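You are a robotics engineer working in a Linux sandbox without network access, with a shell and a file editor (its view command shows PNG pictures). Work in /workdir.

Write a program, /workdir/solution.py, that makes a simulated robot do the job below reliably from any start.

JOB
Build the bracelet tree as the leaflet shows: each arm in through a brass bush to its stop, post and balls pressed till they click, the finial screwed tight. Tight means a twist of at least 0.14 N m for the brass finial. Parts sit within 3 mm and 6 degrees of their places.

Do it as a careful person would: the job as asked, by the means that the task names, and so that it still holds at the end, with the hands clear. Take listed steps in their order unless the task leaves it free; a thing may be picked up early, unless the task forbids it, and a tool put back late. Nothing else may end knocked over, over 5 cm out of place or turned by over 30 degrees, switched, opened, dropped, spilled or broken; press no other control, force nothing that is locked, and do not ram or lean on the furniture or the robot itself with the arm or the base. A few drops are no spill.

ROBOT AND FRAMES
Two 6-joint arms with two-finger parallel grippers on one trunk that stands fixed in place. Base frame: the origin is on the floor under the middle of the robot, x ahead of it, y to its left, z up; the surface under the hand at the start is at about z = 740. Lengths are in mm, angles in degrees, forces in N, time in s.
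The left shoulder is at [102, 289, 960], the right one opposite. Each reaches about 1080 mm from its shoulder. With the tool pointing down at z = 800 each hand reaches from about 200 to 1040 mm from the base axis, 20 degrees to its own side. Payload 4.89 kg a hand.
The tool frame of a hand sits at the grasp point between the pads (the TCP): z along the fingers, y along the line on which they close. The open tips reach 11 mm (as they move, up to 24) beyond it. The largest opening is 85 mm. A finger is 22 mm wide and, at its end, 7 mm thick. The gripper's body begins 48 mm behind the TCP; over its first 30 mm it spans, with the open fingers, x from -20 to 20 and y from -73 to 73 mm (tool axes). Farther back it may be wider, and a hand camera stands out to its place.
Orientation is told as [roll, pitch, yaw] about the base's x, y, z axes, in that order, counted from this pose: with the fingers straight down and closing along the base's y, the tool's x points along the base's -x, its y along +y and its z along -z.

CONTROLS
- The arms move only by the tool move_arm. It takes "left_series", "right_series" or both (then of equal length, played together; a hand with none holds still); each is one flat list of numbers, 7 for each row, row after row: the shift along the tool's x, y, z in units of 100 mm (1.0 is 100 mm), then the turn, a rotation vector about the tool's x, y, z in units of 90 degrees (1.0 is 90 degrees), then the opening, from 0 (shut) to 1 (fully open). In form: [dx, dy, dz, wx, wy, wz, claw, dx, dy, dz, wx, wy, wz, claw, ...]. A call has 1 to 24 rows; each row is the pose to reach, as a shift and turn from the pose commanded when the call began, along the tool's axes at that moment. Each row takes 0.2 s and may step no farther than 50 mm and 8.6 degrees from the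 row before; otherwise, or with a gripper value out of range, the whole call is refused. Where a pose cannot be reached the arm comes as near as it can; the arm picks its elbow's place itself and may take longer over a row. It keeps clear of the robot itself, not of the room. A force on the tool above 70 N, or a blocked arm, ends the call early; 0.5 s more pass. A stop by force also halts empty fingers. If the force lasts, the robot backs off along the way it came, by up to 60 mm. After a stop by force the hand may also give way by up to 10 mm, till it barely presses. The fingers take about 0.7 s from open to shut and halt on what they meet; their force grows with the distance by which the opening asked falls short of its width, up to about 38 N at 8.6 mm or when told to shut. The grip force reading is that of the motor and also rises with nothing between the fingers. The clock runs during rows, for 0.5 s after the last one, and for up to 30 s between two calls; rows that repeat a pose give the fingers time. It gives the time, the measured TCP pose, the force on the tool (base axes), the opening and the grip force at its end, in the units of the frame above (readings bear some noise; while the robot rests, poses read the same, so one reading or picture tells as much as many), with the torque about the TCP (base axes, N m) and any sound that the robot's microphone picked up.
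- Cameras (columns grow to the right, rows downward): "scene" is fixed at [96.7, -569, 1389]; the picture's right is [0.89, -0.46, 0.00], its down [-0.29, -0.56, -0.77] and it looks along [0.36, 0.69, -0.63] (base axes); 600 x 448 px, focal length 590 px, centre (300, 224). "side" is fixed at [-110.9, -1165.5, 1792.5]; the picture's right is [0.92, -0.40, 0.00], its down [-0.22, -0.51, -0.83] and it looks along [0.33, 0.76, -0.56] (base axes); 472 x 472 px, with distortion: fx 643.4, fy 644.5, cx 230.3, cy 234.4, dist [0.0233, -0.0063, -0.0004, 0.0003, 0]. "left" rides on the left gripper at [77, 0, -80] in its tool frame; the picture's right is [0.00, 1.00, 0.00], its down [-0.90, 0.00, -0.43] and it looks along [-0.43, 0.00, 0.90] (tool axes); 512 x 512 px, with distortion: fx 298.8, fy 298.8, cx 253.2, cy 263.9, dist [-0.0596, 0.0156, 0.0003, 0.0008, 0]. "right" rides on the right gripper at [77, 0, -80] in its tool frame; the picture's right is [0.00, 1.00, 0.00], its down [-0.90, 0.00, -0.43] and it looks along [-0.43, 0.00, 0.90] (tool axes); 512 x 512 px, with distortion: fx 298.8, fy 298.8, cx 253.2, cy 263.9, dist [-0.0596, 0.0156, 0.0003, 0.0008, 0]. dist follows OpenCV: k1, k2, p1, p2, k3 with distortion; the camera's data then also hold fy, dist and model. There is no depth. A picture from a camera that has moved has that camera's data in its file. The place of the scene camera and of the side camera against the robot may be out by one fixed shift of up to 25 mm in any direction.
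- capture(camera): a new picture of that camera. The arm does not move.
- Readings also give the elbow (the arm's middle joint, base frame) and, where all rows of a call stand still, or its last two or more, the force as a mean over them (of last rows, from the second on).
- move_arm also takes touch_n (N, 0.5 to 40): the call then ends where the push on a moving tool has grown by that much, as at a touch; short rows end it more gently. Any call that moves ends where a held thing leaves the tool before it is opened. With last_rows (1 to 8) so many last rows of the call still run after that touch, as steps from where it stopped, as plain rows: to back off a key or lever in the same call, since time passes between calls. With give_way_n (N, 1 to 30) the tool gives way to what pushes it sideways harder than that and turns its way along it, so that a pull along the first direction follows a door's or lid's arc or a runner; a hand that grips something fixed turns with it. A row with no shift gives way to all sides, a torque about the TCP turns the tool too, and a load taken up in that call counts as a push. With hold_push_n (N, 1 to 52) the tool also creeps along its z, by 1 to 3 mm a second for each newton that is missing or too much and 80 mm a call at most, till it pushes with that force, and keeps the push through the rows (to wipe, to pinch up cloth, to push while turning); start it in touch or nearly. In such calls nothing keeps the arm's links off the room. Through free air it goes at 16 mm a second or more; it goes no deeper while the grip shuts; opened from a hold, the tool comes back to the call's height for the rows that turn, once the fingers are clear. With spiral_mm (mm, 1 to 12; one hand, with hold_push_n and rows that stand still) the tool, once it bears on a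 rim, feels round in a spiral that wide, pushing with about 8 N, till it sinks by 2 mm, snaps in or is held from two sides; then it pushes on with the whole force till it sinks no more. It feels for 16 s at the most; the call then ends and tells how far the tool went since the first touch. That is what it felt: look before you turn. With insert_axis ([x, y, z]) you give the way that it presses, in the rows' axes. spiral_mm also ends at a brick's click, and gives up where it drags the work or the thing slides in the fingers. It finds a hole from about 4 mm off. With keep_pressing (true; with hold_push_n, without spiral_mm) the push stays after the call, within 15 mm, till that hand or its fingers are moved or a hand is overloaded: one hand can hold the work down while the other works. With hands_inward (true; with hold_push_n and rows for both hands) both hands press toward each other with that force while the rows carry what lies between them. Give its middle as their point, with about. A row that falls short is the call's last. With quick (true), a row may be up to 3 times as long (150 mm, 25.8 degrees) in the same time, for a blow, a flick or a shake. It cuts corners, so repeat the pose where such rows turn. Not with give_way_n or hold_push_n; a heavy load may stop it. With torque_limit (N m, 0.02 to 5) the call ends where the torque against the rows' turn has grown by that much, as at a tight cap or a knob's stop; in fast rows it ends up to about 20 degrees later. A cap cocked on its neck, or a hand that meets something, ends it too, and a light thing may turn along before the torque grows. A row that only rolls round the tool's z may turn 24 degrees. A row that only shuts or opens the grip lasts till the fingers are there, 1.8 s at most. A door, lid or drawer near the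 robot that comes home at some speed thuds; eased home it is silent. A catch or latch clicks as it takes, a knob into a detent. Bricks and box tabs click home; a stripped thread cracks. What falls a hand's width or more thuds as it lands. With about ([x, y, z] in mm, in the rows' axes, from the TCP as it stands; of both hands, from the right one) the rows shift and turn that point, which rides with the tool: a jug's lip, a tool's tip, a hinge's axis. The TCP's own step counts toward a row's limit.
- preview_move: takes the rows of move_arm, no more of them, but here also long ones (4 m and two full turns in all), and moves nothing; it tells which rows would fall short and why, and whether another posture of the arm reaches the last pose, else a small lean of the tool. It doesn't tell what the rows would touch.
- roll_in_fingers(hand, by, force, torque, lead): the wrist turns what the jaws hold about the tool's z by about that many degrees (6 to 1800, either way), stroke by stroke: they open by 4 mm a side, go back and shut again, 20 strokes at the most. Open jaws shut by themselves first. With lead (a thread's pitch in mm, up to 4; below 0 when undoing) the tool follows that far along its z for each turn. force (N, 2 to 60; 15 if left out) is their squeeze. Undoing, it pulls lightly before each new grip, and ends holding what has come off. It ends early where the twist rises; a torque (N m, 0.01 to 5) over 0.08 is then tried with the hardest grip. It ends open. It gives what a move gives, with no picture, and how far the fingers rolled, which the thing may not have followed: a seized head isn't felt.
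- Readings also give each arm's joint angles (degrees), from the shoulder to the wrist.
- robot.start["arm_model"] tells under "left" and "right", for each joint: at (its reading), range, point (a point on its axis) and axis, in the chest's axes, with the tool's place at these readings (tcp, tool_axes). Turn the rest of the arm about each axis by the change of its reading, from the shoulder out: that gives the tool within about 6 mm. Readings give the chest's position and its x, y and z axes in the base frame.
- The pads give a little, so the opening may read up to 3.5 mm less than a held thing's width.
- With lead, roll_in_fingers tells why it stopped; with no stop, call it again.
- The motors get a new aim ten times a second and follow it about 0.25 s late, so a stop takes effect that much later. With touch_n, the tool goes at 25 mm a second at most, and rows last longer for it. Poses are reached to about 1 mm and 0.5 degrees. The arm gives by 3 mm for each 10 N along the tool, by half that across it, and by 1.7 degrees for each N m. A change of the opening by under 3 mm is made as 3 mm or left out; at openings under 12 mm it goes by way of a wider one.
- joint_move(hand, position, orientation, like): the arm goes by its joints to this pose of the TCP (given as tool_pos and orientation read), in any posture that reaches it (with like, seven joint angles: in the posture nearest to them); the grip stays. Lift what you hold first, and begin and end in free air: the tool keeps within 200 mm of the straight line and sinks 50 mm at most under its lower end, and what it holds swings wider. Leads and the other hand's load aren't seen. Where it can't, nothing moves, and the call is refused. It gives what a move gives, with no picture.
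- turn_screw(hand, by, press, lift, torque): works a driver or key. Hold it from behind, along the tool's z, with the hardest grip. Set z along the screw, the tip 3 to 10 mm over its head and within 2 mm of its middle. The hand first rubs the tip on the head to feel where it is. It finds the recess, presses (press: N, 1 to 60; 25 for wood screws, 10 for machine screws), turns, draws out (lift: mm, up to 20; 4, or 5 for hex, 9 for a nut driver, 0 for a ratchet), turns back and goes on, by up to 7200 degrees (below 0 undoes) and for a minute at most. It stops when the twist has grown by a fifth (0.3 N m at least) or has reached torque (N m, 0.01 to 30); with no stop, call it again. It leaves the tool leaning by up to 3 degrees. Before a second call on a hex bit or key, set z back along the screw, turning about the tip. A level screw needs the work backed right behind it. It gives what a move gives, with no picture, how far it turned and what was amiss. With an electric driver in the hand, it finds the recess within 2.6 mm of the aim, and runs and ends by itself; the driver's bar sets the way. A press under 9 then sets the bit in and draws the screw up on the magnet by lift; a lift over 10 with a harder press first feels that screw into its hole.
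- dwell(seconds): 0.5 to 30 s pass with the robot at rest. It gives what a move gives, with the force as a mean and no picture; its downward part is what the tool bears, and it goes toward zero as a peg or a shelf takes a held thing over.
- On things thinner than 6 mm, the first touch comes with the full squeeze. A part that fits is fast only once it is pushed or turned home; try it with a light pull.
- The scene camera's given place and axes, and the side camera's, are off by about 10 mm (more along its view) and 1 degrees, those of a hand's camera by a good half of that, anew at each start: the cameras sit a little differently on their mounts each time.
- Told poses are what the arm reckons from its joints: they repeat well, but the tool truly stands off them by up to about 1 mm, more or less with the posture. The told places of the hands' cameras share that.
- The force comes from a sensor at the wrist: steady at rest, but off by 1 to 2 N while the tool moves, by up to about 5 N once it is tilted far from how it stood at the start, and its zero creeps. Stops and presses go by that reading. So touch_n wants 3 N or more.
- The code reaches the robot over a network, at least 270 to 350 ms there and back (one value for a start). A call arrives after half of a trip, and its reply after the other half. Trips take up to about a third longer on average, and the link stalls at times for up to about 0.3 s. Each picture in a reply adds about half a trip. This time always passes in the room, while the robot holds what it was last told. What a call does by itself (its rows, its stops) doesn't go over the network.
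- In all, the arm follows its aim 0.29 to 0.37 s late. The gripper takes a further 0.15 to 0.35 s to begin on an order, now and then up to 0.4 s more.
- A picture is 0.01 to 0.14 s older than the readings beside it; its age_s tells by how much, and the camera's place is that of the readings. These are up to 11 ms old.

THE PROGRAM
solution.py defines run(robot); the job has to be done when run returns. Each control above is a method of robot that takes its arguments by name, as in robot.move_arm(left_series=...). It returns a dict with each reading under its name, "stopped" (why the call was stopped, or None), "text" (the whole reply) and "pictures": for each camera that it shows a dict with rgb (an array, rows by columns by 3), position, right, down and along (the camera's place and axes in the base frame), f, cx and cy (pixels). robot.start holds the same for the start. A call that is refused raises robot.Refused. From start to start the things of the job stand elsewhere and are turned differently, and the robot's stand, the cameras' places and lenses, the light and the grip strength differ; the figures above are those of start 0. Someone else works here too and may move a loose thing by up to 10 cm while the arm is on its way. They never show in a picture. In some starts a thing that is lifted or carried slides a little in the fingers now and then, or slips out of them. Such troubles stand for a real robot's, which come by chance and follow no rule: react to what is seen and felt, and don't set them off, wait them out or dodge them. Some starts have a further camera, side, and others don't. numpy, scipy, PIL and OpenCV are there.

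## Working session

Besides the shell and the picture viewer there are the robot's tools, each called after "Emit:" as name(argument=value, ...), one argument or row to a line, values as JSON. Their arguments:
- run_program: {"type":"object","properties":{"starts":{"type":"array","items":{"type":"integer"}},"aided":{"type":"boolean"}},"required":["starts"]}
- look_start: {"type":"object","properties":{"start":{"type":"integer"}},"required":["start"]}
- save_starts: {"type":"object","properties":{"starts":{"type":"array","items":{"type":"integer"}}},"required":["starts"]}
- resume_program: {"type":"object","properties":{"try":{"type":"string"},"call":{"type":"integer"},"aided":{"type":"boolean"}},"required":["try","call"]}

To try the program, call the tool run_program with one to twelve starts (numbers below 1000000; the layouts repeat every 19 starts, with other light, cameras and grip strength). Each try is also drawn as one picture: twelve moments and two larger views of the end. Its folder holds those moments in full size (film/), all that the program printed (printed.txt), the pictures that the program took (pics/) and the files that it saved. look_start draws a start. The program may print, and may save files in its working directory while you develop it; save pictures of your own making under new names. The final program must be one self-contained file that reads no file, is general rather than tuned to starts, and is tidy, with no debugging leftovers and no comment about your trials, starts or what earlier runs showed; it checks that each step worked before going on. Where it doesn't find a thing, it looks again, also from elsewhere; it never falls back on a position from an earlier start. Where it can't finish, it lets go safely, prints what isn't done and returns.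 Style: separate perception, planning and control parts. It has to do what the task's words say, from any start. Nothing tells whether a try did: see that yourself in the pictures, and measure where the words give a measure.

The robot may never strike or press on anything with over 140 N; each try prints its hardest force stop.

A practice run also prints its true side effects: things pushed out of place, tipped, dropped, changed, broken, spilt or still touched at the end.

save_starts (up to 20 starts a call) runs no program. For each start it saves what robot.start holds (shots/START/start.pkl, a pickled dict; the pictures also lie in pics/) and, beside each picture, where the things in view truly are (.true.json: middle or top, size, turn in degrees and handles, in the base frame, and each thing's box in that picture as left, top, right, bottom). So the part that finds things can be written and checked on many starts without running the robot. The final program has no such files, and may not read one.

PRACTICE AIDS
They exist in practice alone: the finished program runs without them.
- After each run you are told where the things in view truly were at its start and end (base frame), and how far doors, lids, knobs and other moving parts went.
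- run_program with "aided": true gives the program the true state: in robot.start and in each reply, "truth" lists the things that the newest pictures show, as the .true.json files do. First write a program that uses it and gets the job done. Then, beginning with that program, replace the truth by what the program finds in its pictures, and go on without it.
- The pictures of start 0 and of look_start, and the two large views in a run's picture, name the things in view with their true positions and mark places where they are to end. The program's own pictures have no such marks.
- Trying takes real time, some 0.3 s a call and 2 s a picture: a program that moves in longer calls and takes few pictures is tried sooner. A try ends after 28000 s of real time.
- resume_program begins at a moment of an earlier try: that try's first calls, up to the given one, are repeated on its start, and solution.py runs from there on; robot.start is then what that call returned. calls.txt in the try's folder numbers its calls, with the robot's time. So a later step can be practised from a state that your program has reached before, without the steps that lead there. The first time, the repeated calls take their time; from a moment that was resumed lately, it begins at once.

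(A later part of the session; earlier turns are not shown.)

```bash
cd /workdir && cat src/50_planning.py
```

```text
# ----------------------------------------------------------------------------------------------
# Planning: clearance and paths
# ----------------------------------------------------------------------------------------------

STAND = (box((10, 0, 397), (320, 1120, 800)) + rod((-60, 0, 790), (-60, 0, 1750), 70)
         + rod((-40, 0, 1400), (-40, 0, 1750), 125))
HOME_JOINTS = np.array([0, 0, 110, 110, 90, 0])
TABLE_TOP = box((1000, 0, TABLE - 200), (2000, 4000, 400))


def _link_spheres():
    """Spheres that fill an arm's links: weights of the skeleton's points, and radii."""
    weights, radii = [], []
    for first, count, radius in ((1, 6, 56), (2, 2, 72), (3, 8, 48), (4, 4, 54), (5, 4, 54)):
        for share in np.linspace(0, 1, count):
            weights.append((1 - share) * np.eye(7)[first] + share * np.eye(7)[first + 1])
            radii.append(radius)
    return np.array(weights), np.array(radii)


def _segment_distance(points, a, b):
    way = (b - a)[:, None]
    offsets = points - a[:, None]
    share = np.clip((offsets * way).sum(-1) / (way * way).sum(-1), 0, 1)
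    return norm(offsets - share[..., None] * way)


class Planner:
    """Clearance and paths of one arm among obstacles, given what is fixed to its tool."""

    LINK_WEIGHTS, LINK_RADII = _link_spheres()
    LEVERS = np.radians([750, 750, 600, 380, 300, 160])
    GROUP, FAR, ROOM, SELF_MARGIN = 8, 45.0, 26.0, 22.0

    def __init__(self, limb, carried, obstacles):
        self.kinematics, self.barred, self.obstacles = limb.kinematics, limb.barred, obstacles
        spheres = carried.spheres()
        self.spheres = np.pad(spheres, ((0, -len(spheres) % self.GROUP), (0, 0)), "edge")
        self.radii = np.concatenate([self.LINK_RADII, self.spheres[:, 3]])

    def clearance(self, joints):
        """The least gap (mm) for each row of joint angles; FAR at the most."""
        tools, skeleton = self.kinematics.forward(joints)
        hand = self.spheres[:, :3] @ tools[:, :3, :3].transpose(0, 2, 1) + tools[:, None, :3, 3]
        points = np.concatenate([self.LINK_WEIGHTS @ skeleton, hand], 1)
        groups = points.reshape(len(points), -1, self.GROUP, 3)
        radii = self.radii.reshape(-1, self.GROUP)
        centres = groups.mean(2)
        bounds = (norm(groups - centres[:, :, None]) + radii).max(2)
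        rough = self.obstacles.distance(centres.reshape(-1, 3)).reshape(-1, *bounds.shape) - bounds
        solid, row, group = np.nonzero(rough < self.FAR)
        gaps = np.full(len(points), self.FAR)
        fine = self.obstacles[solid].distance(groups[row, group]) - radii[group]
        np.minimum.at(gaps, row, fine.min(1))
        for barred in self.barred:
            gaps = np.minimum(gaps, self.length(joints, barred) - 30)
        return np.where(self._own_gap(hand, skeleton) < self.SELF_MARGIN, -self.FAR, gaps)

    def _own_gap(self, hand, skeleton):
        shoulder = skeleton[:, 0]
        links = [(shoulder - 165 * Z, shoulder + 30 * Z, 72), (shoulder, skeleton[:, 1], 70),
                 (skeleton[:, 1], skeleton[:, 2], 52), (skeleton[:, 3], skeleton[:, 4], 42)]
        return np.min([(_segment_distance(hand, a, b) - self.spheres[:, 3]).min(1) - radius
                       for a, b, radius in links], 0)

    def ease(self, tools, tight=()):
        """How easily the arm takes all these tool poses: the least gap in mm, or less near a
        joint's limit. Below zero where it can't. Tight poses are meant to be near the table."""
        joints = []
        for tool in [*tools, *tight]:
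            joints.append(self.kinematics.inverse(tool))
            if not self.kinematics.allows(joints[-1]):
                return -math.inf
        spare = np.minimum(joints - self.kinematics.LOW, self.kinematics.HIGH - joints).min()
        gaps = self.clearance(np.array(joints))
        gaps[len(tools):] *= 8
        return min(gaps.min(), 12 + spare)

    @classmethod
    def length(cls, a, b):
        return norm((b - a) * cls.LEVERS)

    def _reach(self, a, b, margin):
        """The last free joint angles on the way from a to b; b itself if all are free."""
        steps = np.linspace(a, b, 2 + int(self.length(a, b) / 12))
        for first in range(1, len(steps), 16):
            blocked = np.flatnonzero(self.clearance(steps[first:first + 16]) < margin)
            if len(blocked):
                return steps[max(first + blocked[0] - 2, 0)]
        return b

    def _connect(self, start, goal, margin, random):
        trees = [[[start]], [[goal]]]
        for attempt in range(240):
            aim = start + random.random() * (goal - start) - np.array([0, 8, 8, 0, 0, 0])
            aim += random.normal(size=6) * (10 + attempt / 6) * np.array([1, 0.6, 0.7, 1, 1, 1.5])
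            aim = np.clip(aim, self.kinematics.LOW, self.kinematics.HIGH)
            branches = []
            for tree in trees[::1 if attempt % 2 else -1]:
                nearest = min(tree, key=lambda branch: self.length(branch[-1], aim))
                aim = self._reach(nearest[-1], aim, margin)
                branches.append(nearest + [aim])
                tree.append(branches[-1])
            if branches[0][-1] is branches[1][-1]:
                joined = branches[0] + branches[1][-2::-1]
                return joined if joined[0] is start else joined[::-1]
        return None

    def _shortened(self, corners, margin):
        corners = [q for a, b in zip(corners, corners[1:])
                   for q in np.linspace(a, b, 3, endpoint=False)] + corners[-1:]
        kept, index = corners[:1], 0
        while index < len(corners) - 1:
            index = next((i for i in range(len(corners) - 1, index + 1, -1)
                          if self._reach(kept[-1], corners[i], margin) is corners[i]), index + 1)
            kept.append(corners[index])
        return kept

    def _way_clear(self, joints, random):
        """Corners of a short way from these joint angles out to where there is room."""
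        corners = [joints]
        for _ in range(4):
            gap = self.clearance(corners[-1][None])[0]
            if gap > self.ROOM:
                break
            aims = corners[-1] + 36 * unit(random.normal(size=(60, 6))) / self.LEVERS
            aims = np.clip(aims, self.kinematics.LOW, self.kinematics.HIGH)
            gaps = np.array([self.clearance(q) for q in np.linspace(corners[-1], aims, 4)[1:]])
            gains = (gaps[-1] - gap) * (gaps.min(0) > gap - 0.5)
            if gains.max() < 2:
                break
            corners.append(aims[gains.argmax()])
        return corners

    def path(self, start, tool, random):
        """Tool poses from the start's joint angles to a tool pose, or None if no way is found."""
        goal = self.kinematics.inverse(tool)
        if not self.kinematics.allows(goal):
            return None
        ends = self.clearance(np.array([start, goal]))
        if ends[1] < 0:
            return None
        if self._reach(start, goal, np.clip(ends.min() - 1.5, 5, self.ROOM)) is goal:
            return self._poses([start, goal])
        out, back = self._way_clear(start, random), self._way_clear(goal, random)
        ends = self.clearance(np.array([out[-1], back[-1]]))
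        for wanted in (self.ROOM, self.ROOM / 2):
            margin = max(min(wanted, ends.min() - 1.5), 2)
            corners = [out[-1], back[-1]]
            if self._reach(*corners, margin) is not back[-1]:
                corners = self._connect(*corners, margin, random)
            if corners:
                corners = self._shortened(self._shortened(corners, margin)[::-1], margin)
                return self._poses(out[:-1] + corners[::-1] + back[-2::-1])
        return None

    def _poses(self, corners):
        poses = []
        for a, b in zip(corners, corners[1:]):
            for count in itertools.count(1 + int(self.length(a, b) / 80)):
                leg = self.kinematics.forward(np.linspace(a, b, count + 1))[0]
                shift = norm(np.diff(leg[:, :3, 3], axis=0)).max()
                turn = norm(rotation_vector(leg[:-1, :3, :3].transpose(0, 2, 1) @ leg[1:, :3, :3]))
                if shift < 36 and turn.max() < 6.5:
                    break
            poses += [*leg[1:], leg[-1]]
        return poses


class World:
    """The room, the parts and both arms, as far as they are known."""

    def __init__(self, limbs):
        self.limbs, self.parts = limbs, []
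        self.room, self.litter_height = Solids(), 35.0

    def other(self, limb):
        return next(other for other in self.limbs if other is not limb)

    def loose(self, shape):
        return [part for part in self.parts if part.shape is shape and part.carrier is None]

    def part_solids(self, without=()):
        return union(part.solids for part in self.parts if part not in without)

    def obstacles(self, without=(), low=False):
        """The room and the parts. Unless the move is a low one, what litters the table too."""
        litter = Solids() if low else TABLE_TOP.at(pose((260, 0, self.litter_height)))
        return STAND + TABLE_TOP + litter + self.room + self.part_solids(without)

    @contextlib.contextmanager
    def keeping_above(self, height):
        """For a while, free moves stay that high over the whole table."""
        usual, self.litter_height = self.litter_height, height
        try:
            yield
        finally:
            self.litter_height = usual

    def parking(self, limb):
        """The tool pose at which an arm stands aside."""
        planner = Planner(limb, gripper_solids(85), self.obstacles([limb.load]))
        tools = [pose((x, limb.kinematics.side * y, 1170), leaning(0, 0))
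                 for x, y in ((330, 560), (330, 480), (340, 400), (360, 330), (380, 260))]
        return max(tools, key=lambda tool: min(planner.ease([tool]), 22))

    def planner(self, limb):
        """For a free move of an arm as it is now."""
        carried, other = gripper_solids(round(limb.opening)), self.other(limb)
        if limb.load:
            carried += limb.load.shape.solids.at(limb.load.offset)
        solids = other.solids
        return Planner(limb, carried, self.obstacles([limb.load]) + solids[:4].grown(25) + solids[4:])

    def close_planner(self, limb, opening, without):
        """For a gripper's work at some parts, while the other arm stands aside."""
        other = self.other(limb)
        links = other.kinematics.link_solids(other.kinematics.inverse(self.parking(other)))
        return Planner(limb, gripper_solids(opening), self.obstacles(without, True) + links.grown(30))

    def subject(self, part, doubt, pivot=None, focus=1000.0):
        return Subject(part.shape, part.pose, doubt, self.part_solids([part]), pivot, focus)


# ----------------------------------------------------------------------------------------------
# Planning: where to look from
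# ----------------------------------------------------------------------------------------------


def looking(target, distance, azimuth, elevation, roll=0.0):
    """The tool pose whose camera looks at the target along the azimuth, down by the elevation."""
    along = heading(azimuth) * math.cos(math.radians(elevation)) - Z * math.sin(math.radians(elevation))
    matrix = axes(along, heading(azimuth + 90)) @ rotation(Z * roll)
    return pose(target - distance * along, matrix) @ inverse(CAMERA_MOUNT)


def first_within_reach(planner, tools, margin=22):
    return next((tool for tool in tools if planner.ease([tool]) > margin), None)


def in_travel_order(planner, joints, tools):
    left, ordered = [(planner.kinematics.inverse(tool), tool) for tool in tools], []
    while left:
        joints, tool = left.pop(np.argmin([planner.length(joints, q) for q, _ in left]))
        ordered.append(tool)
    return ordered


def survey_poses(planner, limb):
    """High views that cover the table on an arm's side and in the middle."""
    side, tools = limb.kinematics.side, []
    for x, y, azimuth, elevation in ((430, 620, 80, 54), (640, 660, 55, 47), (700, 440, 22, 55),
                                     (420, 280, -15, 85), (400, 0, 10, 85), (700, 0, -25, 58),
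                                     (700, 220, 0, 58)):
        target = np.array([x, side * y, TABLE])
        tools.append(first_within_reach(planner, (
            looking(target, distance, side * (azimuth - swing), elevation - drop)
            for drop in (0, 10) for swing in (0, 25, -25) for distance in (490, 540, 590))))
    return [tool for tool in tools if tool is not None]


def calibration_poses(planner, limb, leaflet, count=6):
    """Close views of the leaflet that differ as much as can be in direction and roll."""
    facing = azimuth_of(-leaflet[:3, 2])
    options = [first_within_reach(planner, (
        looking(leaflet[:3, 3], distance, facing + swing, elevation, roll)
        for distance in (300, 360, 420, 480, 540)))
        for swing in (0, -16, 16, -32, 32) for elevation in (50, 35, 62) for roll in (0, -65, 65)]
    options = [tool for tool in options if tool is not None]
    chosen = options[:1]
    while len(chosen) < min(count, len(options)):
        chosen.append(max(options, key=lambda tool: min(
            angle_between(tool[:3, 2], other[:3, 2]) + 0.3 * separation(tool, other)[1]
            for other in chosen)))
    return in_travel_order(planner, limb.joints, chosen)


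def overhead_poses(planner, centre):
    """Views that cover the table around a point."""
    tools = [first_within_reach(planner, (
        looking(np.array([*centre[:2], TABLE]), distance, azimuth + swing, elevation)
        for distance in (400, 470, 540) for elevation in elevations for swing in (0, 25, -25)))
        for azimuth, elevations in ((0, (85, 75, 65)), (55, (65, 55, 45)), (-55, (65, 55, 45)))]
    return [tool for tool in tools if tool is not None]


def poses_around(planner, target, distances):
    tools = [first_within_reach(planner, (looking(target, distance, azimuth, elevation, roll)
                                          for roll in (0, 45, -45, 90, -90)))
             for distance in distances for azimuth in range(-160, 161, 20)
             for elevation in (14, 34, 56)]
    return [tool for tool in tools if tool is not None]


def poses_beside(planner, tool):
    """A tool pose shifted aside, up and back, but not turned."""
    side, back = tool[:3, 1], np.cross(Z, tool[:3, 1])
    tools = [shifted(tool, aside * side + up * Z + behind * back)
             for aside in (-90, -65, -45, 45, 65, 90) for up in (0, 25, 50) for behind in (0, 25)]
    return [tool for tool in tools if planner.ease([tool]) > 12]


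def telling_pair(hand, other, tools, subjects, known, random):
    """The two tool poses whose views, with the known ones, tell most about the subjects, unless
    others that tell nearly as much lie much nearer."""
    gripper, rest = gripper_solids(round(hand.opening)), other.solids
    views = [View(hand.camera, tool @ CAMERA_MOUNT, gripper.at(tool) + rest) for tool in tools]
    first, second = np.triu_indices(len(tools), 1)
    cost = np.zeros(len(first))
    for subject in subjects:
        gains = np.array([subject.information(view) for view in views])
        gains *= random.uniform(0.6, 1, (len(tools), 1, 1))
        base = np.diag(subject.stiffness) + sum(0.5 * subject.information(view) for view in known)
        spread = np.linalg.inv(base + gains[first] + gains[second])
        cost += np.einsum("nii,i->n", spread, [1, 1, 1, 0.3, 0.3, 0.1])
    joints = np.array([hand.kinematics.inverse(tool) for tool in tools])
    away = Planner.length(hand.joints, joints)
    cost *= 3000 + away[first] + away[second] + Planner.length(joints[first], joints[second])
    return [tools[first[cost.argmin()]], tools[second[cost.argmin()]]]


# ----------------------------------------------------------------------------------------------
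# Planning: grasps, seats and the tree's bearing
# ----------------------------------------------------------------------------------------------

OPENING = {POST: 58, COLLAR: 66, ARM: 29, BALL: 42, FINIAL: 47}
HOVER = 75.0
ARM_GRIP, ARM_DEPTH, DROOP = -33.7, 55.0, 2.8
BALL_IN_TOOL = np.array([-5.7, 0, 18.7])
FINIAL_GRIP = 25.5


def backed(tool, distance):
    return tool @ pose(-distance * Z)


def grasps(part):
    """Tool poses that grasp a loose part so that it can go to its seat."""
    at, shape = part.pose, part.shape
    along = azimuth_of(at[:3, 2])
    if shape is POST:
        x, y, _ = place(at, 103 * Z)
        return [pose((x, y, TABLE + height), leaning(along, -lean))
                for lean, height in ((45, 27), (35, 28), (25, 28.5), (15, 28))]
    if shape is COLLAR:
        return [pose(part.position + 25.5 * Z - 7 * heading(azimuth), leaning(azimuth, 45))
                for azimuth in azimuth_of(at[:3, 0]) + np.arange(0, 360, 90)]
    if shape is ARM:
        x, y, z = place(at, ARM_GRIP * Z)
        return [pose((x, y, max(z + 14, TABLE + 26)), leaning(along, 0))]
    if shape is BALL:
        return [pose(part.position, leaning(azimuth, -45)) @ pose(-BALL_IN_TOOL)
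                for azimuth in range(-180, 180, 15)]
    return [pose(part.position + FINIAL_GRIP * Z, leaning(azimuth, 0))
            for azimuth in range(-90, 91, 15)]


def nearest_seat(seat, part):
    """The seat, turned about its z to where the part fits with the least turn."""
    turn = azimuth_of(seat[:3, :3].T @ part.pose[:3, 0])
    period = part.shape.period
    return seat @ upright((0, 0, 0), turn - wrap(turn, period) if period else turn)


def seating(part, seat):
    """The tool pose that puts a held part on a seat."""
    return nearest_seat(seat, part) @ inverse(part.offset)


def seat_ease(planner, hold, seat, rise):
    """How easily a part, held so, comes down onto a seat from that high and is left there."""
    tools = [shifted(seat, Z * height) @ inverse(hold) for height in (rise, rise / 2, 0)]
    return planner.ease(tools + [backed(tools[-1], 70)])


def grasp_options(world, limbs, part, seats=(), rise=0.0, target=None):
    """Merit, arm and tool pose of each way to take a part and bring it to one of the seats."""
    options = []
    for limb in limbs:
        picker = world.close_planner(limb, OPENING[part.shape], [part])
        placer = world.close_planner(limb, OPENING[part.shape], [part, target])
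        for tool in grasps(part):
            ease = picker.ease([shifted(tool, Z * height) for height in (HOVER, 30)], [tool])
            if ease > 2 and seats:
                hold = inverse(tool) @ part.pose
                ease = min(ease, max(seat_ease(placer, hold, seat, rise) for seat in seats))
            if ease > 2:
                effort = picker.length(HOME_JOINTS, limb.kinematics.inverse(tool))
                options.append((min(ease, 25) - effort / 150, limb, tool))
    return options


def choose_grasp(world, limbs, parts, seats, rise, target):
    """The first of the parts that can be taken, with the best arm and grasp for it."""
    for part in parts:
        options = grasp_options(world, limbs, part, seats, rise, target)
        if options:
            return part, *max(options, key=lambda option: option[0])[1:]
    raise Setback(f"the {parts[0].shape.name} can't be grasped where it lies")


def hole_seat(hole):
    """An arm's pose at its stop, in the post's frame."""
    normal, height = hole
    return pose(Z * height, axes(-normal, Z))


def drooping(seat):
    """An arm without its ball hangs down by its knob as far as the bush lets it."""
    return seat @ pose(ORIGIN, rotation(DROOP * Y))


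def ball_seat(arm):
    return arm @ pose(Z * PIN_TIP, rotation(180 * Y))


def inserting(seat, depth):
    """The tool pose that holds an arm with its pin that deep in the post."""
    point = place(seat, Z * (ARM_GRIP - PIN_TIP - POST_SIDE / 2 + depth))
    return pose(point + 14 * Z, leaning(azimuth_of(seat[:3, 2]), 0))


def pushing(knob, way):
    """The tool pose whose shut fingers touch a knob from behind."""
    return pose(knob, leaning(azimuth_of(way), 28)) @ pose((11 + KNOB_RADIUS, 0, -15))


def poking(point, way):
    """The tool pose whose shut fingers have the leading edge of their tips at a point."""
    return pose(point, leaning(azimuth_of(way), 45)) @ pose((11, 0, -tip_reach(0)))


def clamping(arm):
    """The tool pose that grips an arm by its knob."""
    return pose(place(arm, KNOB * Z), leaning(azimuth_of(arm[:3, 2]), 50)) @ pose(-12 * Z)


def pressing(seat):
    """The tool pose that holds a ball at its place on an arm."""
    return (pose(place(seat, Z * PIN_TIP), leaning(azimuth_of(-seat[:3, 2]), 45))
            @ pose(-BALL_IN_TOOL))


def choose_bearing(world, tree, holes, knob_hand, with_ball):
    """The turn of the tree after which the hands work best at these holes; 0 if none is needed."""
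    post, side = tree[0], knob_hand.kinematics.side
    limbs = [knob_hand, world.other(knob_hand)] if with_ball else [knob_hand]
    planners = [world.close_planner(limb, 42, tree) for limb in limbs]

    def ease(turn):
        tools = [[], []]
        for hole in holes:
            seat = post.pose @ upright((0, 0, 0), turn) @ hole_seat(hole)
            knob, way = place(seat, KNOB * Z), seat[:3, 2]
            tools[0] += [pushing(knob - out * way, way) for out in (0, 60)]
            if with_ball:
                tools[0] += [backed(clamping(seat), back) for back in (0, 65)]
                tools[1] += [shifted(pressing(seat), out * way + up * Z)
                             for out, up in ((0, 0), (50, 0), (50, 30))]
            else:
                tools[0] += [inserting(seat, depth) for depth in (-50, ARM_DEPTH)]
        return min(planner.ease(poses) for planner, poses in zip(planners, tools))

    facing = azimuth_of(post.pose[:3, :3] @ holes[0][0])
    if 55 < side * facing < 115 and ease(0) > 20:
        return 0.0
    options = [(min(ease(wrap(side * azimuth - facing)), 30) - abs(azimuth - 85) / 8, azimuth)
               for azimuth in range(25, 156, 6)]
    turn = wrap(side * max(options)[1] - facing)
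    if ease(turn) < 5:
        raise Setback("the hands can't reach the tree from any side")
    return turn


def choose_top_grasp(world, tree, turn, leans=(0, 12)):
    """The arm and the side of the post's top from which the tree is turned most easily."""
    options = []
    for limb in world.limbs:
        planner = world.close_planner(limb, 52, tree)
        for side, lean in itertools.product((0, 180), leans):
            tools = [at_top(tree[0].pose @ upright((0, 0, 0), angle), side, lean)
                     for angle in np.linspace(0, turn, 5)]
            ease = planner.ease(tools + [shifted(tool, Z * HOVER) for tool in tools[::4]])
            rolls = [limb.kinematics.inverse(tool)[5] for tool in tools] if ease > 5 else [0, 360]
            if np.abs(np.diff(rolls)).max() < 90:
                options.append((min(ease, 30) - lean - np.abs(rolls).max() / 20, limb, side, lean))
    if not options:
        raise Setback("no hand can turn the tree")
    return max(options, key=lambda option: option[0])[1:]


def at_top(post, side, lean):
    return pose(place(post, Z * (POST_HEIGHT + 2)), leaning(azimuth_of(post[:3, 0]) + side, lean))
```

```bash
cd /workdir && cat src/60_control.py src/65_sight.py
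```

```text
# ----------------------------------------------------------------------------------------------
# Control
# ----------------------------------------------------------------------------------------------

FULL_OPENING = 85.0


class Link:
    """Passes calls to the robot and hands each reply to both hands."""

    def __init__(self, robot):
        self.robot, self.clicks = robot, 0
        self.hands = [Hand(name, self, robot.start) for name in HANDS]

    def call(self, control, **arguments):
        try:
            reply = getattr(self.robot, control)(**arguments)
        except self.robot.Refused as refusal:
            raise Setback(f"the robot refused a call ({refusal})") from refusal
        self.clicks += any(word in str(reply.get("heard", "")) for word in ("snap", "click"))
        for hand in self.hands:
            hand.read(reply)
        return reply

    def move(self, ways, **options):
        """Plays equally long lists of tool poses for one or both hands. False if it ended early."""
        reply = self.call("move_arm", **{f"{hand.name}_series": hand.rows(poses)
                                         for hand, poses in ways.items()}, **options)
        short = [hand for hand, poses in ways.items() if not reply["stopped"] and hand.lags(poses[-1])]
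        for hand, poses in ways.items():
            hand.aim = hand.pose if reply["stopped"] or hand in short else poses[-1]
        for hand in self.hands:
            hand.check_load()
        for hand in short:
            hand.bar(ways[hand][-1])
            raise Setback(f"the {hand.name} hand fell short")
        return not reply["stopped"]


class Hand(Limb):
    """One arm with its gripper and camera.

    aim: the pose that it was last told. way_out: poses that lead out of a tight place."""

    def __init__(self, name, link, start):
        super().__init__(name, np.add(start["chest position"], start["arm_model"][name]["point"][0]))
        self.link, self.camera = link, Camera(start["pictures"][name])
        self.force, self.way_out = np.zeros(3), []
        self.read(start)
        self.aim, self.claw = self.pose, min(self.opening / FULL_OPENING, 1.0)

    def read(self, reply):
        if f"{self.name}_tool_pos" in reply:
            turned = Rotation.from_euler("xyz", reply[f"{self.name}_orientation"], degrees=True)
            self.pose = pose(reply[f"{self.name}_tool_pos"], turned.as_matrix() @ leaning(0, 0))
            self.joints = np.delete(reply[f"{self.name}_joint angles"], 2)
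            self.opening = float(np.clip(reply[f"{self.name}_opening"], 0, FULL_OPENING))
            self.force = np.array(reply[f"{self.name}_ft_force"], float)

    def rows(self, poses):
        steps = inverse(self.aim) @ np.array(poses)
        return np.column_stack([steps[:, :3, 3] / 100, rotation_vector(steps[:, :3, :3]) / 90,
                                np.full(len(steps), self.claw)]).ravel().tolist()

    def lags(self, tool):
        """Whether the tool is farther from a pose than the force on it explains."""
        distance, angle = separation(self.pose, tool)
        return max(distance, 2 * angle) > 5 + 0.7 * norm(self.force)

    def bar(self, tool):
        joints = self.kinematics.inverse(tool)
        self.barred += [] if joints is None else [joints]

    def reaches(self, poses):
        """Asks the robot whether it can follow the poses, and bars the first that it can't."""
        reply = self.link.call("preview_move", **{f"{self.name}_series": self.rows(poses)})
        refused = re.search(r"fall short: row (\d+)", reply["text"])
        if refused:
            self.bar(poses[int(refused[1]) - 1])
        return not refused

    def legs(self, poses):
        """Splits tool poses into runs that fit one call, each to be played before the next."""
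        while poses:
            count = next((i for i, p in enumerate(poses[:24]) if separation(self.aim, p)[1] > 110), 24)
            yield poses[:count]
            poses = poses[count:]

    def follow(self, poses, **options):
        """Moves through tool poses. False if the move ended early."""
        return all(self.link.move({self: leg}, **options) for leg in self.legs(poses))

    def glide(self, goal, step=25.0, turn=6.0, **options):
        return self.follow(line(self.aim, goal, step, turn) + [goal], **options)

    def shift(self, way, step=25.0, **options):
        return self.glide(shifted(self.aim, way), step, **options)

    def rest(self):
        """Stands still for a moment. Returns the mean force."""
        self.follow([self.aim] * 3)
        return self.force

    def settle(self, goal):
        """Goes to a near pose in free air and corrects by the readings till it is there."""
        self.glide(goal, 10)
        for tolerance in (0.35, 0.4, 0.5, 0.6, 0.7):
            distance, angle = separation(self.pose, goal)
            if max(distance, angle) < tolerance or distance > 5:
                break
            self.follow([self.aim @ blend(np.eye(4), inverse(self.pose) @ goal, 0.6)] * 2)
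        if separation(self.pose, goal)[0] > 2:
            raise Setback(f"the {self.name} hand doesn't come to its pose")

    def feed(self, way, distance, step, limit):
        """Advances in short steps, kept on its line by the readings, till the push has grown by
        the limit or something clicks. Returns the growth of the push."""
        unloaded, start, clicks, push = self.rest(), self.position, self.link.clicks, 0.0
        count = math.ceil(distance / step)
        for _ in range(count):
            drift = self.position - start
            drift = (drift - way * (drift @ way)) * (norm(self.force - unloaded) < 1.5)
            self.follow([shifted(self.aim, way * distance / count - 0.6 * drift)] * 3)
            push = (unloaded - self.force) @ way
            if push > limit or self.link.clicks > clicks:
                break
        return push

    def slide(self, goal, step):
        """Slides a part along another to a pose. Where it snags, draws back and tries again a
        little to one side. False if it doesn't get there."""
        way = axes(goal[:3, 3] - self.aim[:3, 3], self.aim[:3, 1])
        for aside in (ORIGIN, *(size * axis for size in (0.7, -0.7, 1.3, -1.3) for axis in (X, Y))):
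            end = shifted(goal, way @ aside)
            if aside is not ORIGIN:
                self.glide(shifted(end, -way[:, 2] * (norm(goal[:3, 3] - self.position) + 5)), 3)
            if self.glide(end, step, touch_n=5):
                return True
        return False

    def ease_off(self):
        """Stops pressing on what it touches."""
        self.glide(self.pose, 4)

    def give_way(self, unloaded):
        """Moves along with the force on the tool till it bears next to nothing."""
        for _ in range(5):
            load = self.rest() - unloaded
            if norm(load) < 2.2:
                break
            self.shift(1.3 * unit(load))

    def set_opening(self, opening):
        if abs(opening - self.claw * FULL_OPENING) > 2:
            self.claw = opening / FULL_OPENING
            self.follow([self.aim] * 3)

    def clamp(self, width):
        self.set_opening(0)
        if abs(self.opening - width) > 3.5:
            self.rest()
        if abs(self.opening - width) > 3.5:
            raise Setback(f"the {self.name} hand shut on {self.opening:.0f} mm instead of {width:.0f}")

    def hold(self, part):
        self.clamp(part.shape.width)
        part.bed, self.load = part.pose, part
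        part.attach(self)

    def let_go(self, carrier=None):
        part, self.load = self.load, None
        part.attach(carrier)
        self.set_opening(OPENING[part.shape])

    def check_load(self):
        if self.load and self.opening < self.load.shape.width - 6:
            part, self.load = self.load, None
            part.fall()
            raise Setback(f"the {part.shape.name} slipped out of the {self.name} hand")

    def withdraw(self):
        while self.way_out:
            goal = self.way_out[0]
            if not (self.load and separation(self.aim, goal)[0] > 5 and self.slide(goal, 5)):
                self.glide(goal, 5 if self.load else 15)
            self.way_out.pop(0)

    def roll(self, **arguments):
        """Turns what the fingers grip, stroke by stroke. True if the twist has ended that."""
        reply = self.link.call("roll_in_fingers", hand=self.name, force=20, **arguments)
        self.aim, self.claw = self.pose, self.opening / FULL_OPENING
        return "twist" in (reply["stopped"] or "")

    def screw(self, torque, lead):
        """Screws on what the fingers grip. True once it has taken the torque."""
        return any(self.roll(by=1080, torque=torque, lead=lead) for _ in range(4))

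    def look(self):
        picture = self.link.call("capture", camera=self.name)["pictures"][self.name]
        robot = union(hand.solids for hand in self.link.hands)
        return View(self.camera, told_camera_pose(picture), robot, picture["rgb"])


class Motion:
    """Planned moves through free air."""

    def __init__(self, world):
        self.world, self.random = world, np.random.default_rng(0)

    def travel(self, hand, goal):
        hand.withdraw()
        for _ in range(6):
            if max(separation(hand.pose, goal)) < 2.5:
                return
            poses = self.world.planner(hand).path(hand.joints, goal, self.random)
            if poses is None:
                break
            hand.aim = hand.pose
            for leg in itertools.takewhile(hand.reaches, hand.legs(poses)):
                if not hand.follow(leg):
                    raise Setback(f"the {hand.name} hand met something on its way")
        raise Blocked(f"no free way for the {hand.name} hand")

    def park(self, hand):
        self.travel(hand, self.world.parking(hand))

    def approach(self, hand, goal, opening=None, alone=True):
        """Travels with the fingers at an opening; if alone, with the other arm standing aside."""
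        hand.withdraw()
        if alone:
            self.park(self.world.other(hand))
        if opening is not None:
            hand.set_opening(opening)
        self.travel(hand, goal)


def press_together(holder, presser, way, limit):
    """One hand pushes along the way while the other keeps its place against it, till something
    clicks, the push has grown by the limit or a grip slides. True at a click."""
    link, start, unloaded = holder.link, holder.position, presser.rest()
    clicks, push, touched = link.clicks, 0.0, presser.position
    for _ in range(30):
        lag = (holder.position - start) @ way + (1.1 if push > 2 else 0)
        link.move({holder: [shifted(holder.aim, -lag * way)] * 3,
                   presser: [shifted(presser.aim, 1.1 * way)] * 3})
        push = (unloaded - presser.force) @ way
        if push < 4:
            touched = presser.position
        if link.clicks > clicks or push > limit or (presser.position - touched) @ way > 7:
            break
    link.move({hand: line(hand.aim, hand.pose, 1e3, 90) * 3 for hand in (holder, presser)})
    return link.clicks > clicks


# ----------------------------------------------------------------------------------------------
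# Looking: moves that serve perception
# ----------------------------------------------------------------------------------------------

KIT = {FOOT: 1, POST: 1, ARM: 5, COLLAR: 1, FINIAL: 1, BALL: 5}
UNSEEN_WALLS = (box((1010, 0, 1000), (400, 3000, 2000)) + box((0, 755, 1000), (3000, 400, 2000))
                + box((0, -755, 1000), (3000, 400, 2000)))
STANDING = [4, 4, 0.7, 0.3, 0.3, 3]


def stood_up(at, pivot):
    """A pose on the foot's top, set upright about its pivot."""
    level = upright(Z * (TABLE + FOOT_HEIGHT), azimuth_of(at[:3, 0]))
    return shifted(level, (place(at, pivot) - place(level, pivot)) * (1, 1, 0))


class Sight:
    """Keeps what the world knows up to date, by taking the hands' cameras where they see it."""

    def __init__(self, world, motion):
        self.world, self.motion = world, motion
        self.room = self.leaflet = self.centre = self.far_views = None
        self.random = np.random.default_rng(0)

    def look_from(self, hand, tools):
        """Views from those of the tool poses that a way leads to."""
        views = []
        for tool in tools:
            with contextlib.suppress(Blocked):
                self.motion.travel(hand, tool)
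                views.append(hand.look())
        return views

    def sweep(self, choose_poses):
        """Each hand in turn looks from some poses. Returns the views of each."""
        views = []
        for hand in self.world.limbs:
            self.motion.park(self.world.other(hand))
            views.append(self.look_from(hand, choose_poses(self.world.planner(hand), hand)))
        return views

    def survey_room(self):
        """From high up, calibrates the cameras roughly and finds the walls, foot and leaflet."""
        world = self.world
        world.room, world.litter_height = UNSEEN_WALLS, 285
        for hand in world.limbs:
            hand.shift(Z * max(1120 - hand.position[2], 0))
            hand.shift(X * min(560 - hand.position[0], 0))
        self.far_views = self.sweep(survey_poses)
        for views in self.far_views:
            balance_colours(views)
        points = np.concatenate([calibrate(views) for views in self.far_views])
        room = self.room = Room(sum(self.far_views, []))
        foot = Finder(room.views, room.low, room.high, Solids()).find(FOOT, 1, Solids())
        if not foot:
            raise Setback("the foot isn't seen")
        self.centre = foot[0].pose[:3, 3]
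        self.leaflet = find_leaflet(points[norm(points - self.centre) < 560])
        world.room, world.litter_height = room.walls() + leaflet_solids(self.leaflet), 230

    def survey_parts(self):
        """Calibrates the cameras closely on the leaflet, and finds the parts and what else stands
        on the table."""
        world, leaflet = self.world, self.leaflet
        near_views = self.sweep(lambda planner, hand: calibration_poses(planner, hand, leaflet))
        points = np.concatenate([calibrate(a + b) for a, b in zip(self.far_views, near_views)])
        self.leaflet = find_leaflet(points[norm(points - leaflet[:3, 3]) < 320])
        self.room, world.parts = Room(sum(self.far_views + near_views, [])), []
        finder = self._finder(self.room.views, self.centre, 680)
        for shape, count in KIT.items():
            fits = finder.find(shape, count, world.part_solids())
            world.parts += [Part(shape, fit.pose) for fit in fits]
        self.furnish()
        for shape, count in KIT.items():
            if len(world.loose(shape)) < count:
                self.search(shape, count, [part.position for part in world.parts])
                self.furnish()

    def furnish(self):
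        leaflet = leaflet_solids(self.leaflet)
        clutter = self.room.clutter(self.world.part_solids() + leaflet)
        self.world.room = self.room.walls() + leaflet + clutter
        self.world.litter_height = 35

    def _finder(self, views, centre, reach):
        mounted = union(part.solids for part in self.world.parts if part.carrier is not None)
        return Finder(views, np.maximum(self.room.low - 20, centre[:2] - reach),
                      np.minimum(self.room.high, centre[:2] + reach),
                      leaflet_solids(self.leaflet) + mounted)

    def _nearest_hand(self, point):
        return min(self.world.limbs,
                   key=lambda limb: norm(limb.kinematics.base - point) + 300 * bool(limb.load))

    def _clear_view(self, hand):
        hand.withdraw()
        if not hand.load:
            hand.set_opening(FULL_OPENING)

    def _overhead(self, hand, centre):
        self.motion.park(self.world.other(hand))
        self._clear_view(hand)
        views = self.look_from(hand, overhead_poses(self.world.planner(hand), centre))
        return views or [hand.look()]

    def search(self, shape, count, centres):
        """Looks around one place after another till it knows where so many loose parts lie."""
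        world, visited, found = self.world, [], []
        others = world.part_solids(world.loose(shape))
        for centre in centres:
            if any(norm((centre - other)[:2]) < 150 for other in visited):
                continue
            visited.append(centre)
            views = self._overhead(self._nearest_hand(centre), centre)
            taken = others + union(shape.solids.at(at) for at in found)
            fits = self._finder(views, centre, 260).find(shape, count - len(found), taken)
            found += [fit.pose for fit in fits]
            if len(found) == count:
                break
        else:
            raise Setback(f"{count - len(found)} of the {shape.name}s not found")
        world.parts += [Part(shape, None) for _ in range(count - len(world.loose(shape)))]
        for part, at in zip(world.loose(shape), found):
            part.pose, part.astray = at, False

    def find_again(self, part):
        """Finds a loose part that isn't where it was, and the loose ones like it."""
        alike = self.world.loose(part.shape)
        places = level_grid(self.room.low + 130, self.room.high, 260, TABLE).reshape(-1, 3)
        places = sorted(places, key=lambda point: norm(point - part.position))[:8]
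        self.search(part.shape, len(alike), [part.position, *(p.position for p in alike), *places])

    def loose(self, shape):
        """The loose parts of a shape, those nearest to the foot first, looked for if astray."""
        for part in self.world.loose(shape):
            if part.astray:
                self.find_again(part)
        return sorted(self.world.loose(shape), key=lambda part: norm(part.position - self.centre))

    def find_tree(self, tree):
        """Finds the post, with all that is joined to it, from high above where it stood."""
        world, post = self.world, tree[0]
        shape = Shape("tree", union(part.solids for part in tree).at(inverse(post.pose)), POST.marks)
        for hand in world.limbs:
            self.motion.park(hand)
        hand = self._nearest_hand(post.position)
        with world.keeping_above(POST_HEIGHT + 70):
            views = self._overhead(hand, post.position)
        finder = Finder(views, post.position[:2] - 220, post.position[:2] + 220,
                        leaflet_solids(self.leaflet))
        for guess, _ in itertools.islice(finder.guesses(FOOT), 3):
            fit = likeliest(shape, [guess @ turn for turn in _turns(*range(0, 360, 15))],
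                            [6, 6, 1, 0.3, 0.3, 8], world.part_solids(tree), views)
            if fit.support > 0.5:
                post.pose, post.astray = stood_up(fit.pose, ORIGIN), False
                return
        raise Setback("the tree isn't found")

    def glance(self, hand, part):
        """Measures a resting part from where the hand is. False if it isn't seen there."""
        views, resting = [hand.look()], RESTING[part.shape]
        subject = self.world.subject(part, resting.doubt)
        fit, = measure([subject], views)
        if part.shape is POST:
            fit = likeliest(POST, [fit.pose @ turn for turn in resting.variants], resting.doubt,
                            subject.others, views)
        if fit.good:
            part.pose = fit.pose
        return fit.good

    def watch(self, hand, subjects, known=(), tools=None, distance=185):
        """Takes the two views of the subjects that tell most."""
        self._clear_view(hand)
        planner, views = self.world.planner(hand), []
        if tools is None:
            target = np.mean([(s.pose @ s.hinge)[:3, 3] for s in subjects], 0)
            tools = poses_around(planner, target, (distance, distance + 65))
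            if len(tools) < 12:
                tools += poses_around(planner, target, (distance + 135, distance + 215))
        while len(views) < 2:
            if len(tools) < 2:
                raise Setback(f"the {hand.name} hand has no place to look from")
            pair = telling_pair(hand, self.world.other(hand), tools, subjects, known, self.random)
            tools = [tool for tool in tools if not any(tool is taken for taken in pair)]
            views += self.look_from(hand, in_travel_order(planner, hand.joints, pair))
        return views

    def sees(self, hand, part, doubt):
        """Whether a part shows near its pose from where the hand is; if so, it is set there."""
        fit, = measure([self.world.subject(part, doubt)], [hand.look()])
        if fit.good:
            part.pose = fit.pose
        return fit.good

    def locate(self, target, pivot, views, focus=120.0, subjects=()):
        """Measures the foot or the standing post, and other subjects against it. Returns the
        poses of those, with None for one that isn't seen."""
        subjects = [self.world.subject(target, STANDING, pivot, focus), *subjects]
        fit, *fits = measure(subjects, views, 1.0 if len(views) > 1 else 0.01)
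        if not fit.good:
            target.astray = True
            raise Setback(f"the {target.shape.name} isn't seen where it stood")
        target.pose = stood_up(fit.pose, pivot)
        return [target.pose @ inverse(fit.pose) @ other.pose if other.good else None for other in fits]

    def relate(self, hand, target, target_pivot, pivot):
        """Measures the held part and its target in the same pictures, with both cameras."""
        world, part, watcher = self.world, hand.load, self.world.other(hand)
        subject = world.subject(part, [4, 4, 4, 3, 3, 3 if part.shape.period else 0], pivot, 30)
        views = [hand.look()]
        views += self.watch(watcher, [world.subject(target, STANDING, target_pivot, 30), subject], views)
        self.motion.park(watcher)
        seen, = self.locate(target, target_pivot, views, 30, [subject])
        if seen is None:
            raise Setback(f"the {part.shape.name} isn't seen in the hand")
        part.pose = seen

    def find_pin(self, hand, arm):
        """With the hand that holds a ball, measures an arm's pin and then, before it, the ball."""
        before = shifted(pressing(arm.pose), arm.pose[:3, 2] * 40)
        self.motion.travel(hand, before)
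        subject = self.world.subject(arm, [2.5, 2.5, 5, 2, 2, 0], Z * PIN_TIP, 40)
        tools = poses_beside(self.world.planner(hand), before)
        fit, = measure([subject], self.watch(hand, [subject], tools=tools))
        if not fit.good:
            raise Setback("the arm's pin isn't seen")
        arm.pose = fit.pose
        self.motion.travel(hand, shifted(pressing(arm.pose), arm.pose[:3, 2] * 32))
        if not self.sees(hand, hand.load, [3, 3, 3, 0, 0, 0]):
            raise Setback("the ball isn't seen in the hand")

    def arm_gaps(self, hand, post, arms, balls):
        """How far arms with their balls are from their stops; all their play where not seen."""
        self.motion.park(self.world.other(hand))
        subjects = [Subject(ARM_ENDS, arm.pose, [0.7, 0.7, 4, 2, 1.5, 0],
                            self.world.part_solids([arm, ball]) + arm.solids[[1]], ORIGIN)
                    for arm, ball in zip(arms, balls)]
        middle = place(inverse(post.pose), np.mean([arm.position for arm in arms], 0))
        views = self.watch(hand, subjects, distance=260)
        seen = self.locate(post, middle, views, 120, subjects)
        return [ARM_PLAY if at is None else (post.position - at[:3, 3])[:2] @ at[:2, 2]
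                for at in seen]

    def finial_gap(self, hand, post, finial):
        """How far the finial stands over the post's top; None if it isn't there."""
        self.motion.park(self.world.other(hand))
        subject = self.world.subject(finial, [1, 1, 4, 2, 2, 0])
        seen, = self.locate(post, Z * POST_HEIGHT, self.watch(hand, [subject]), 60, [subject])
        if seen is None:
            return None
        finial.pose = seen
        return seen[2, 3] - post.position[2] - POST_HEIGHT
```

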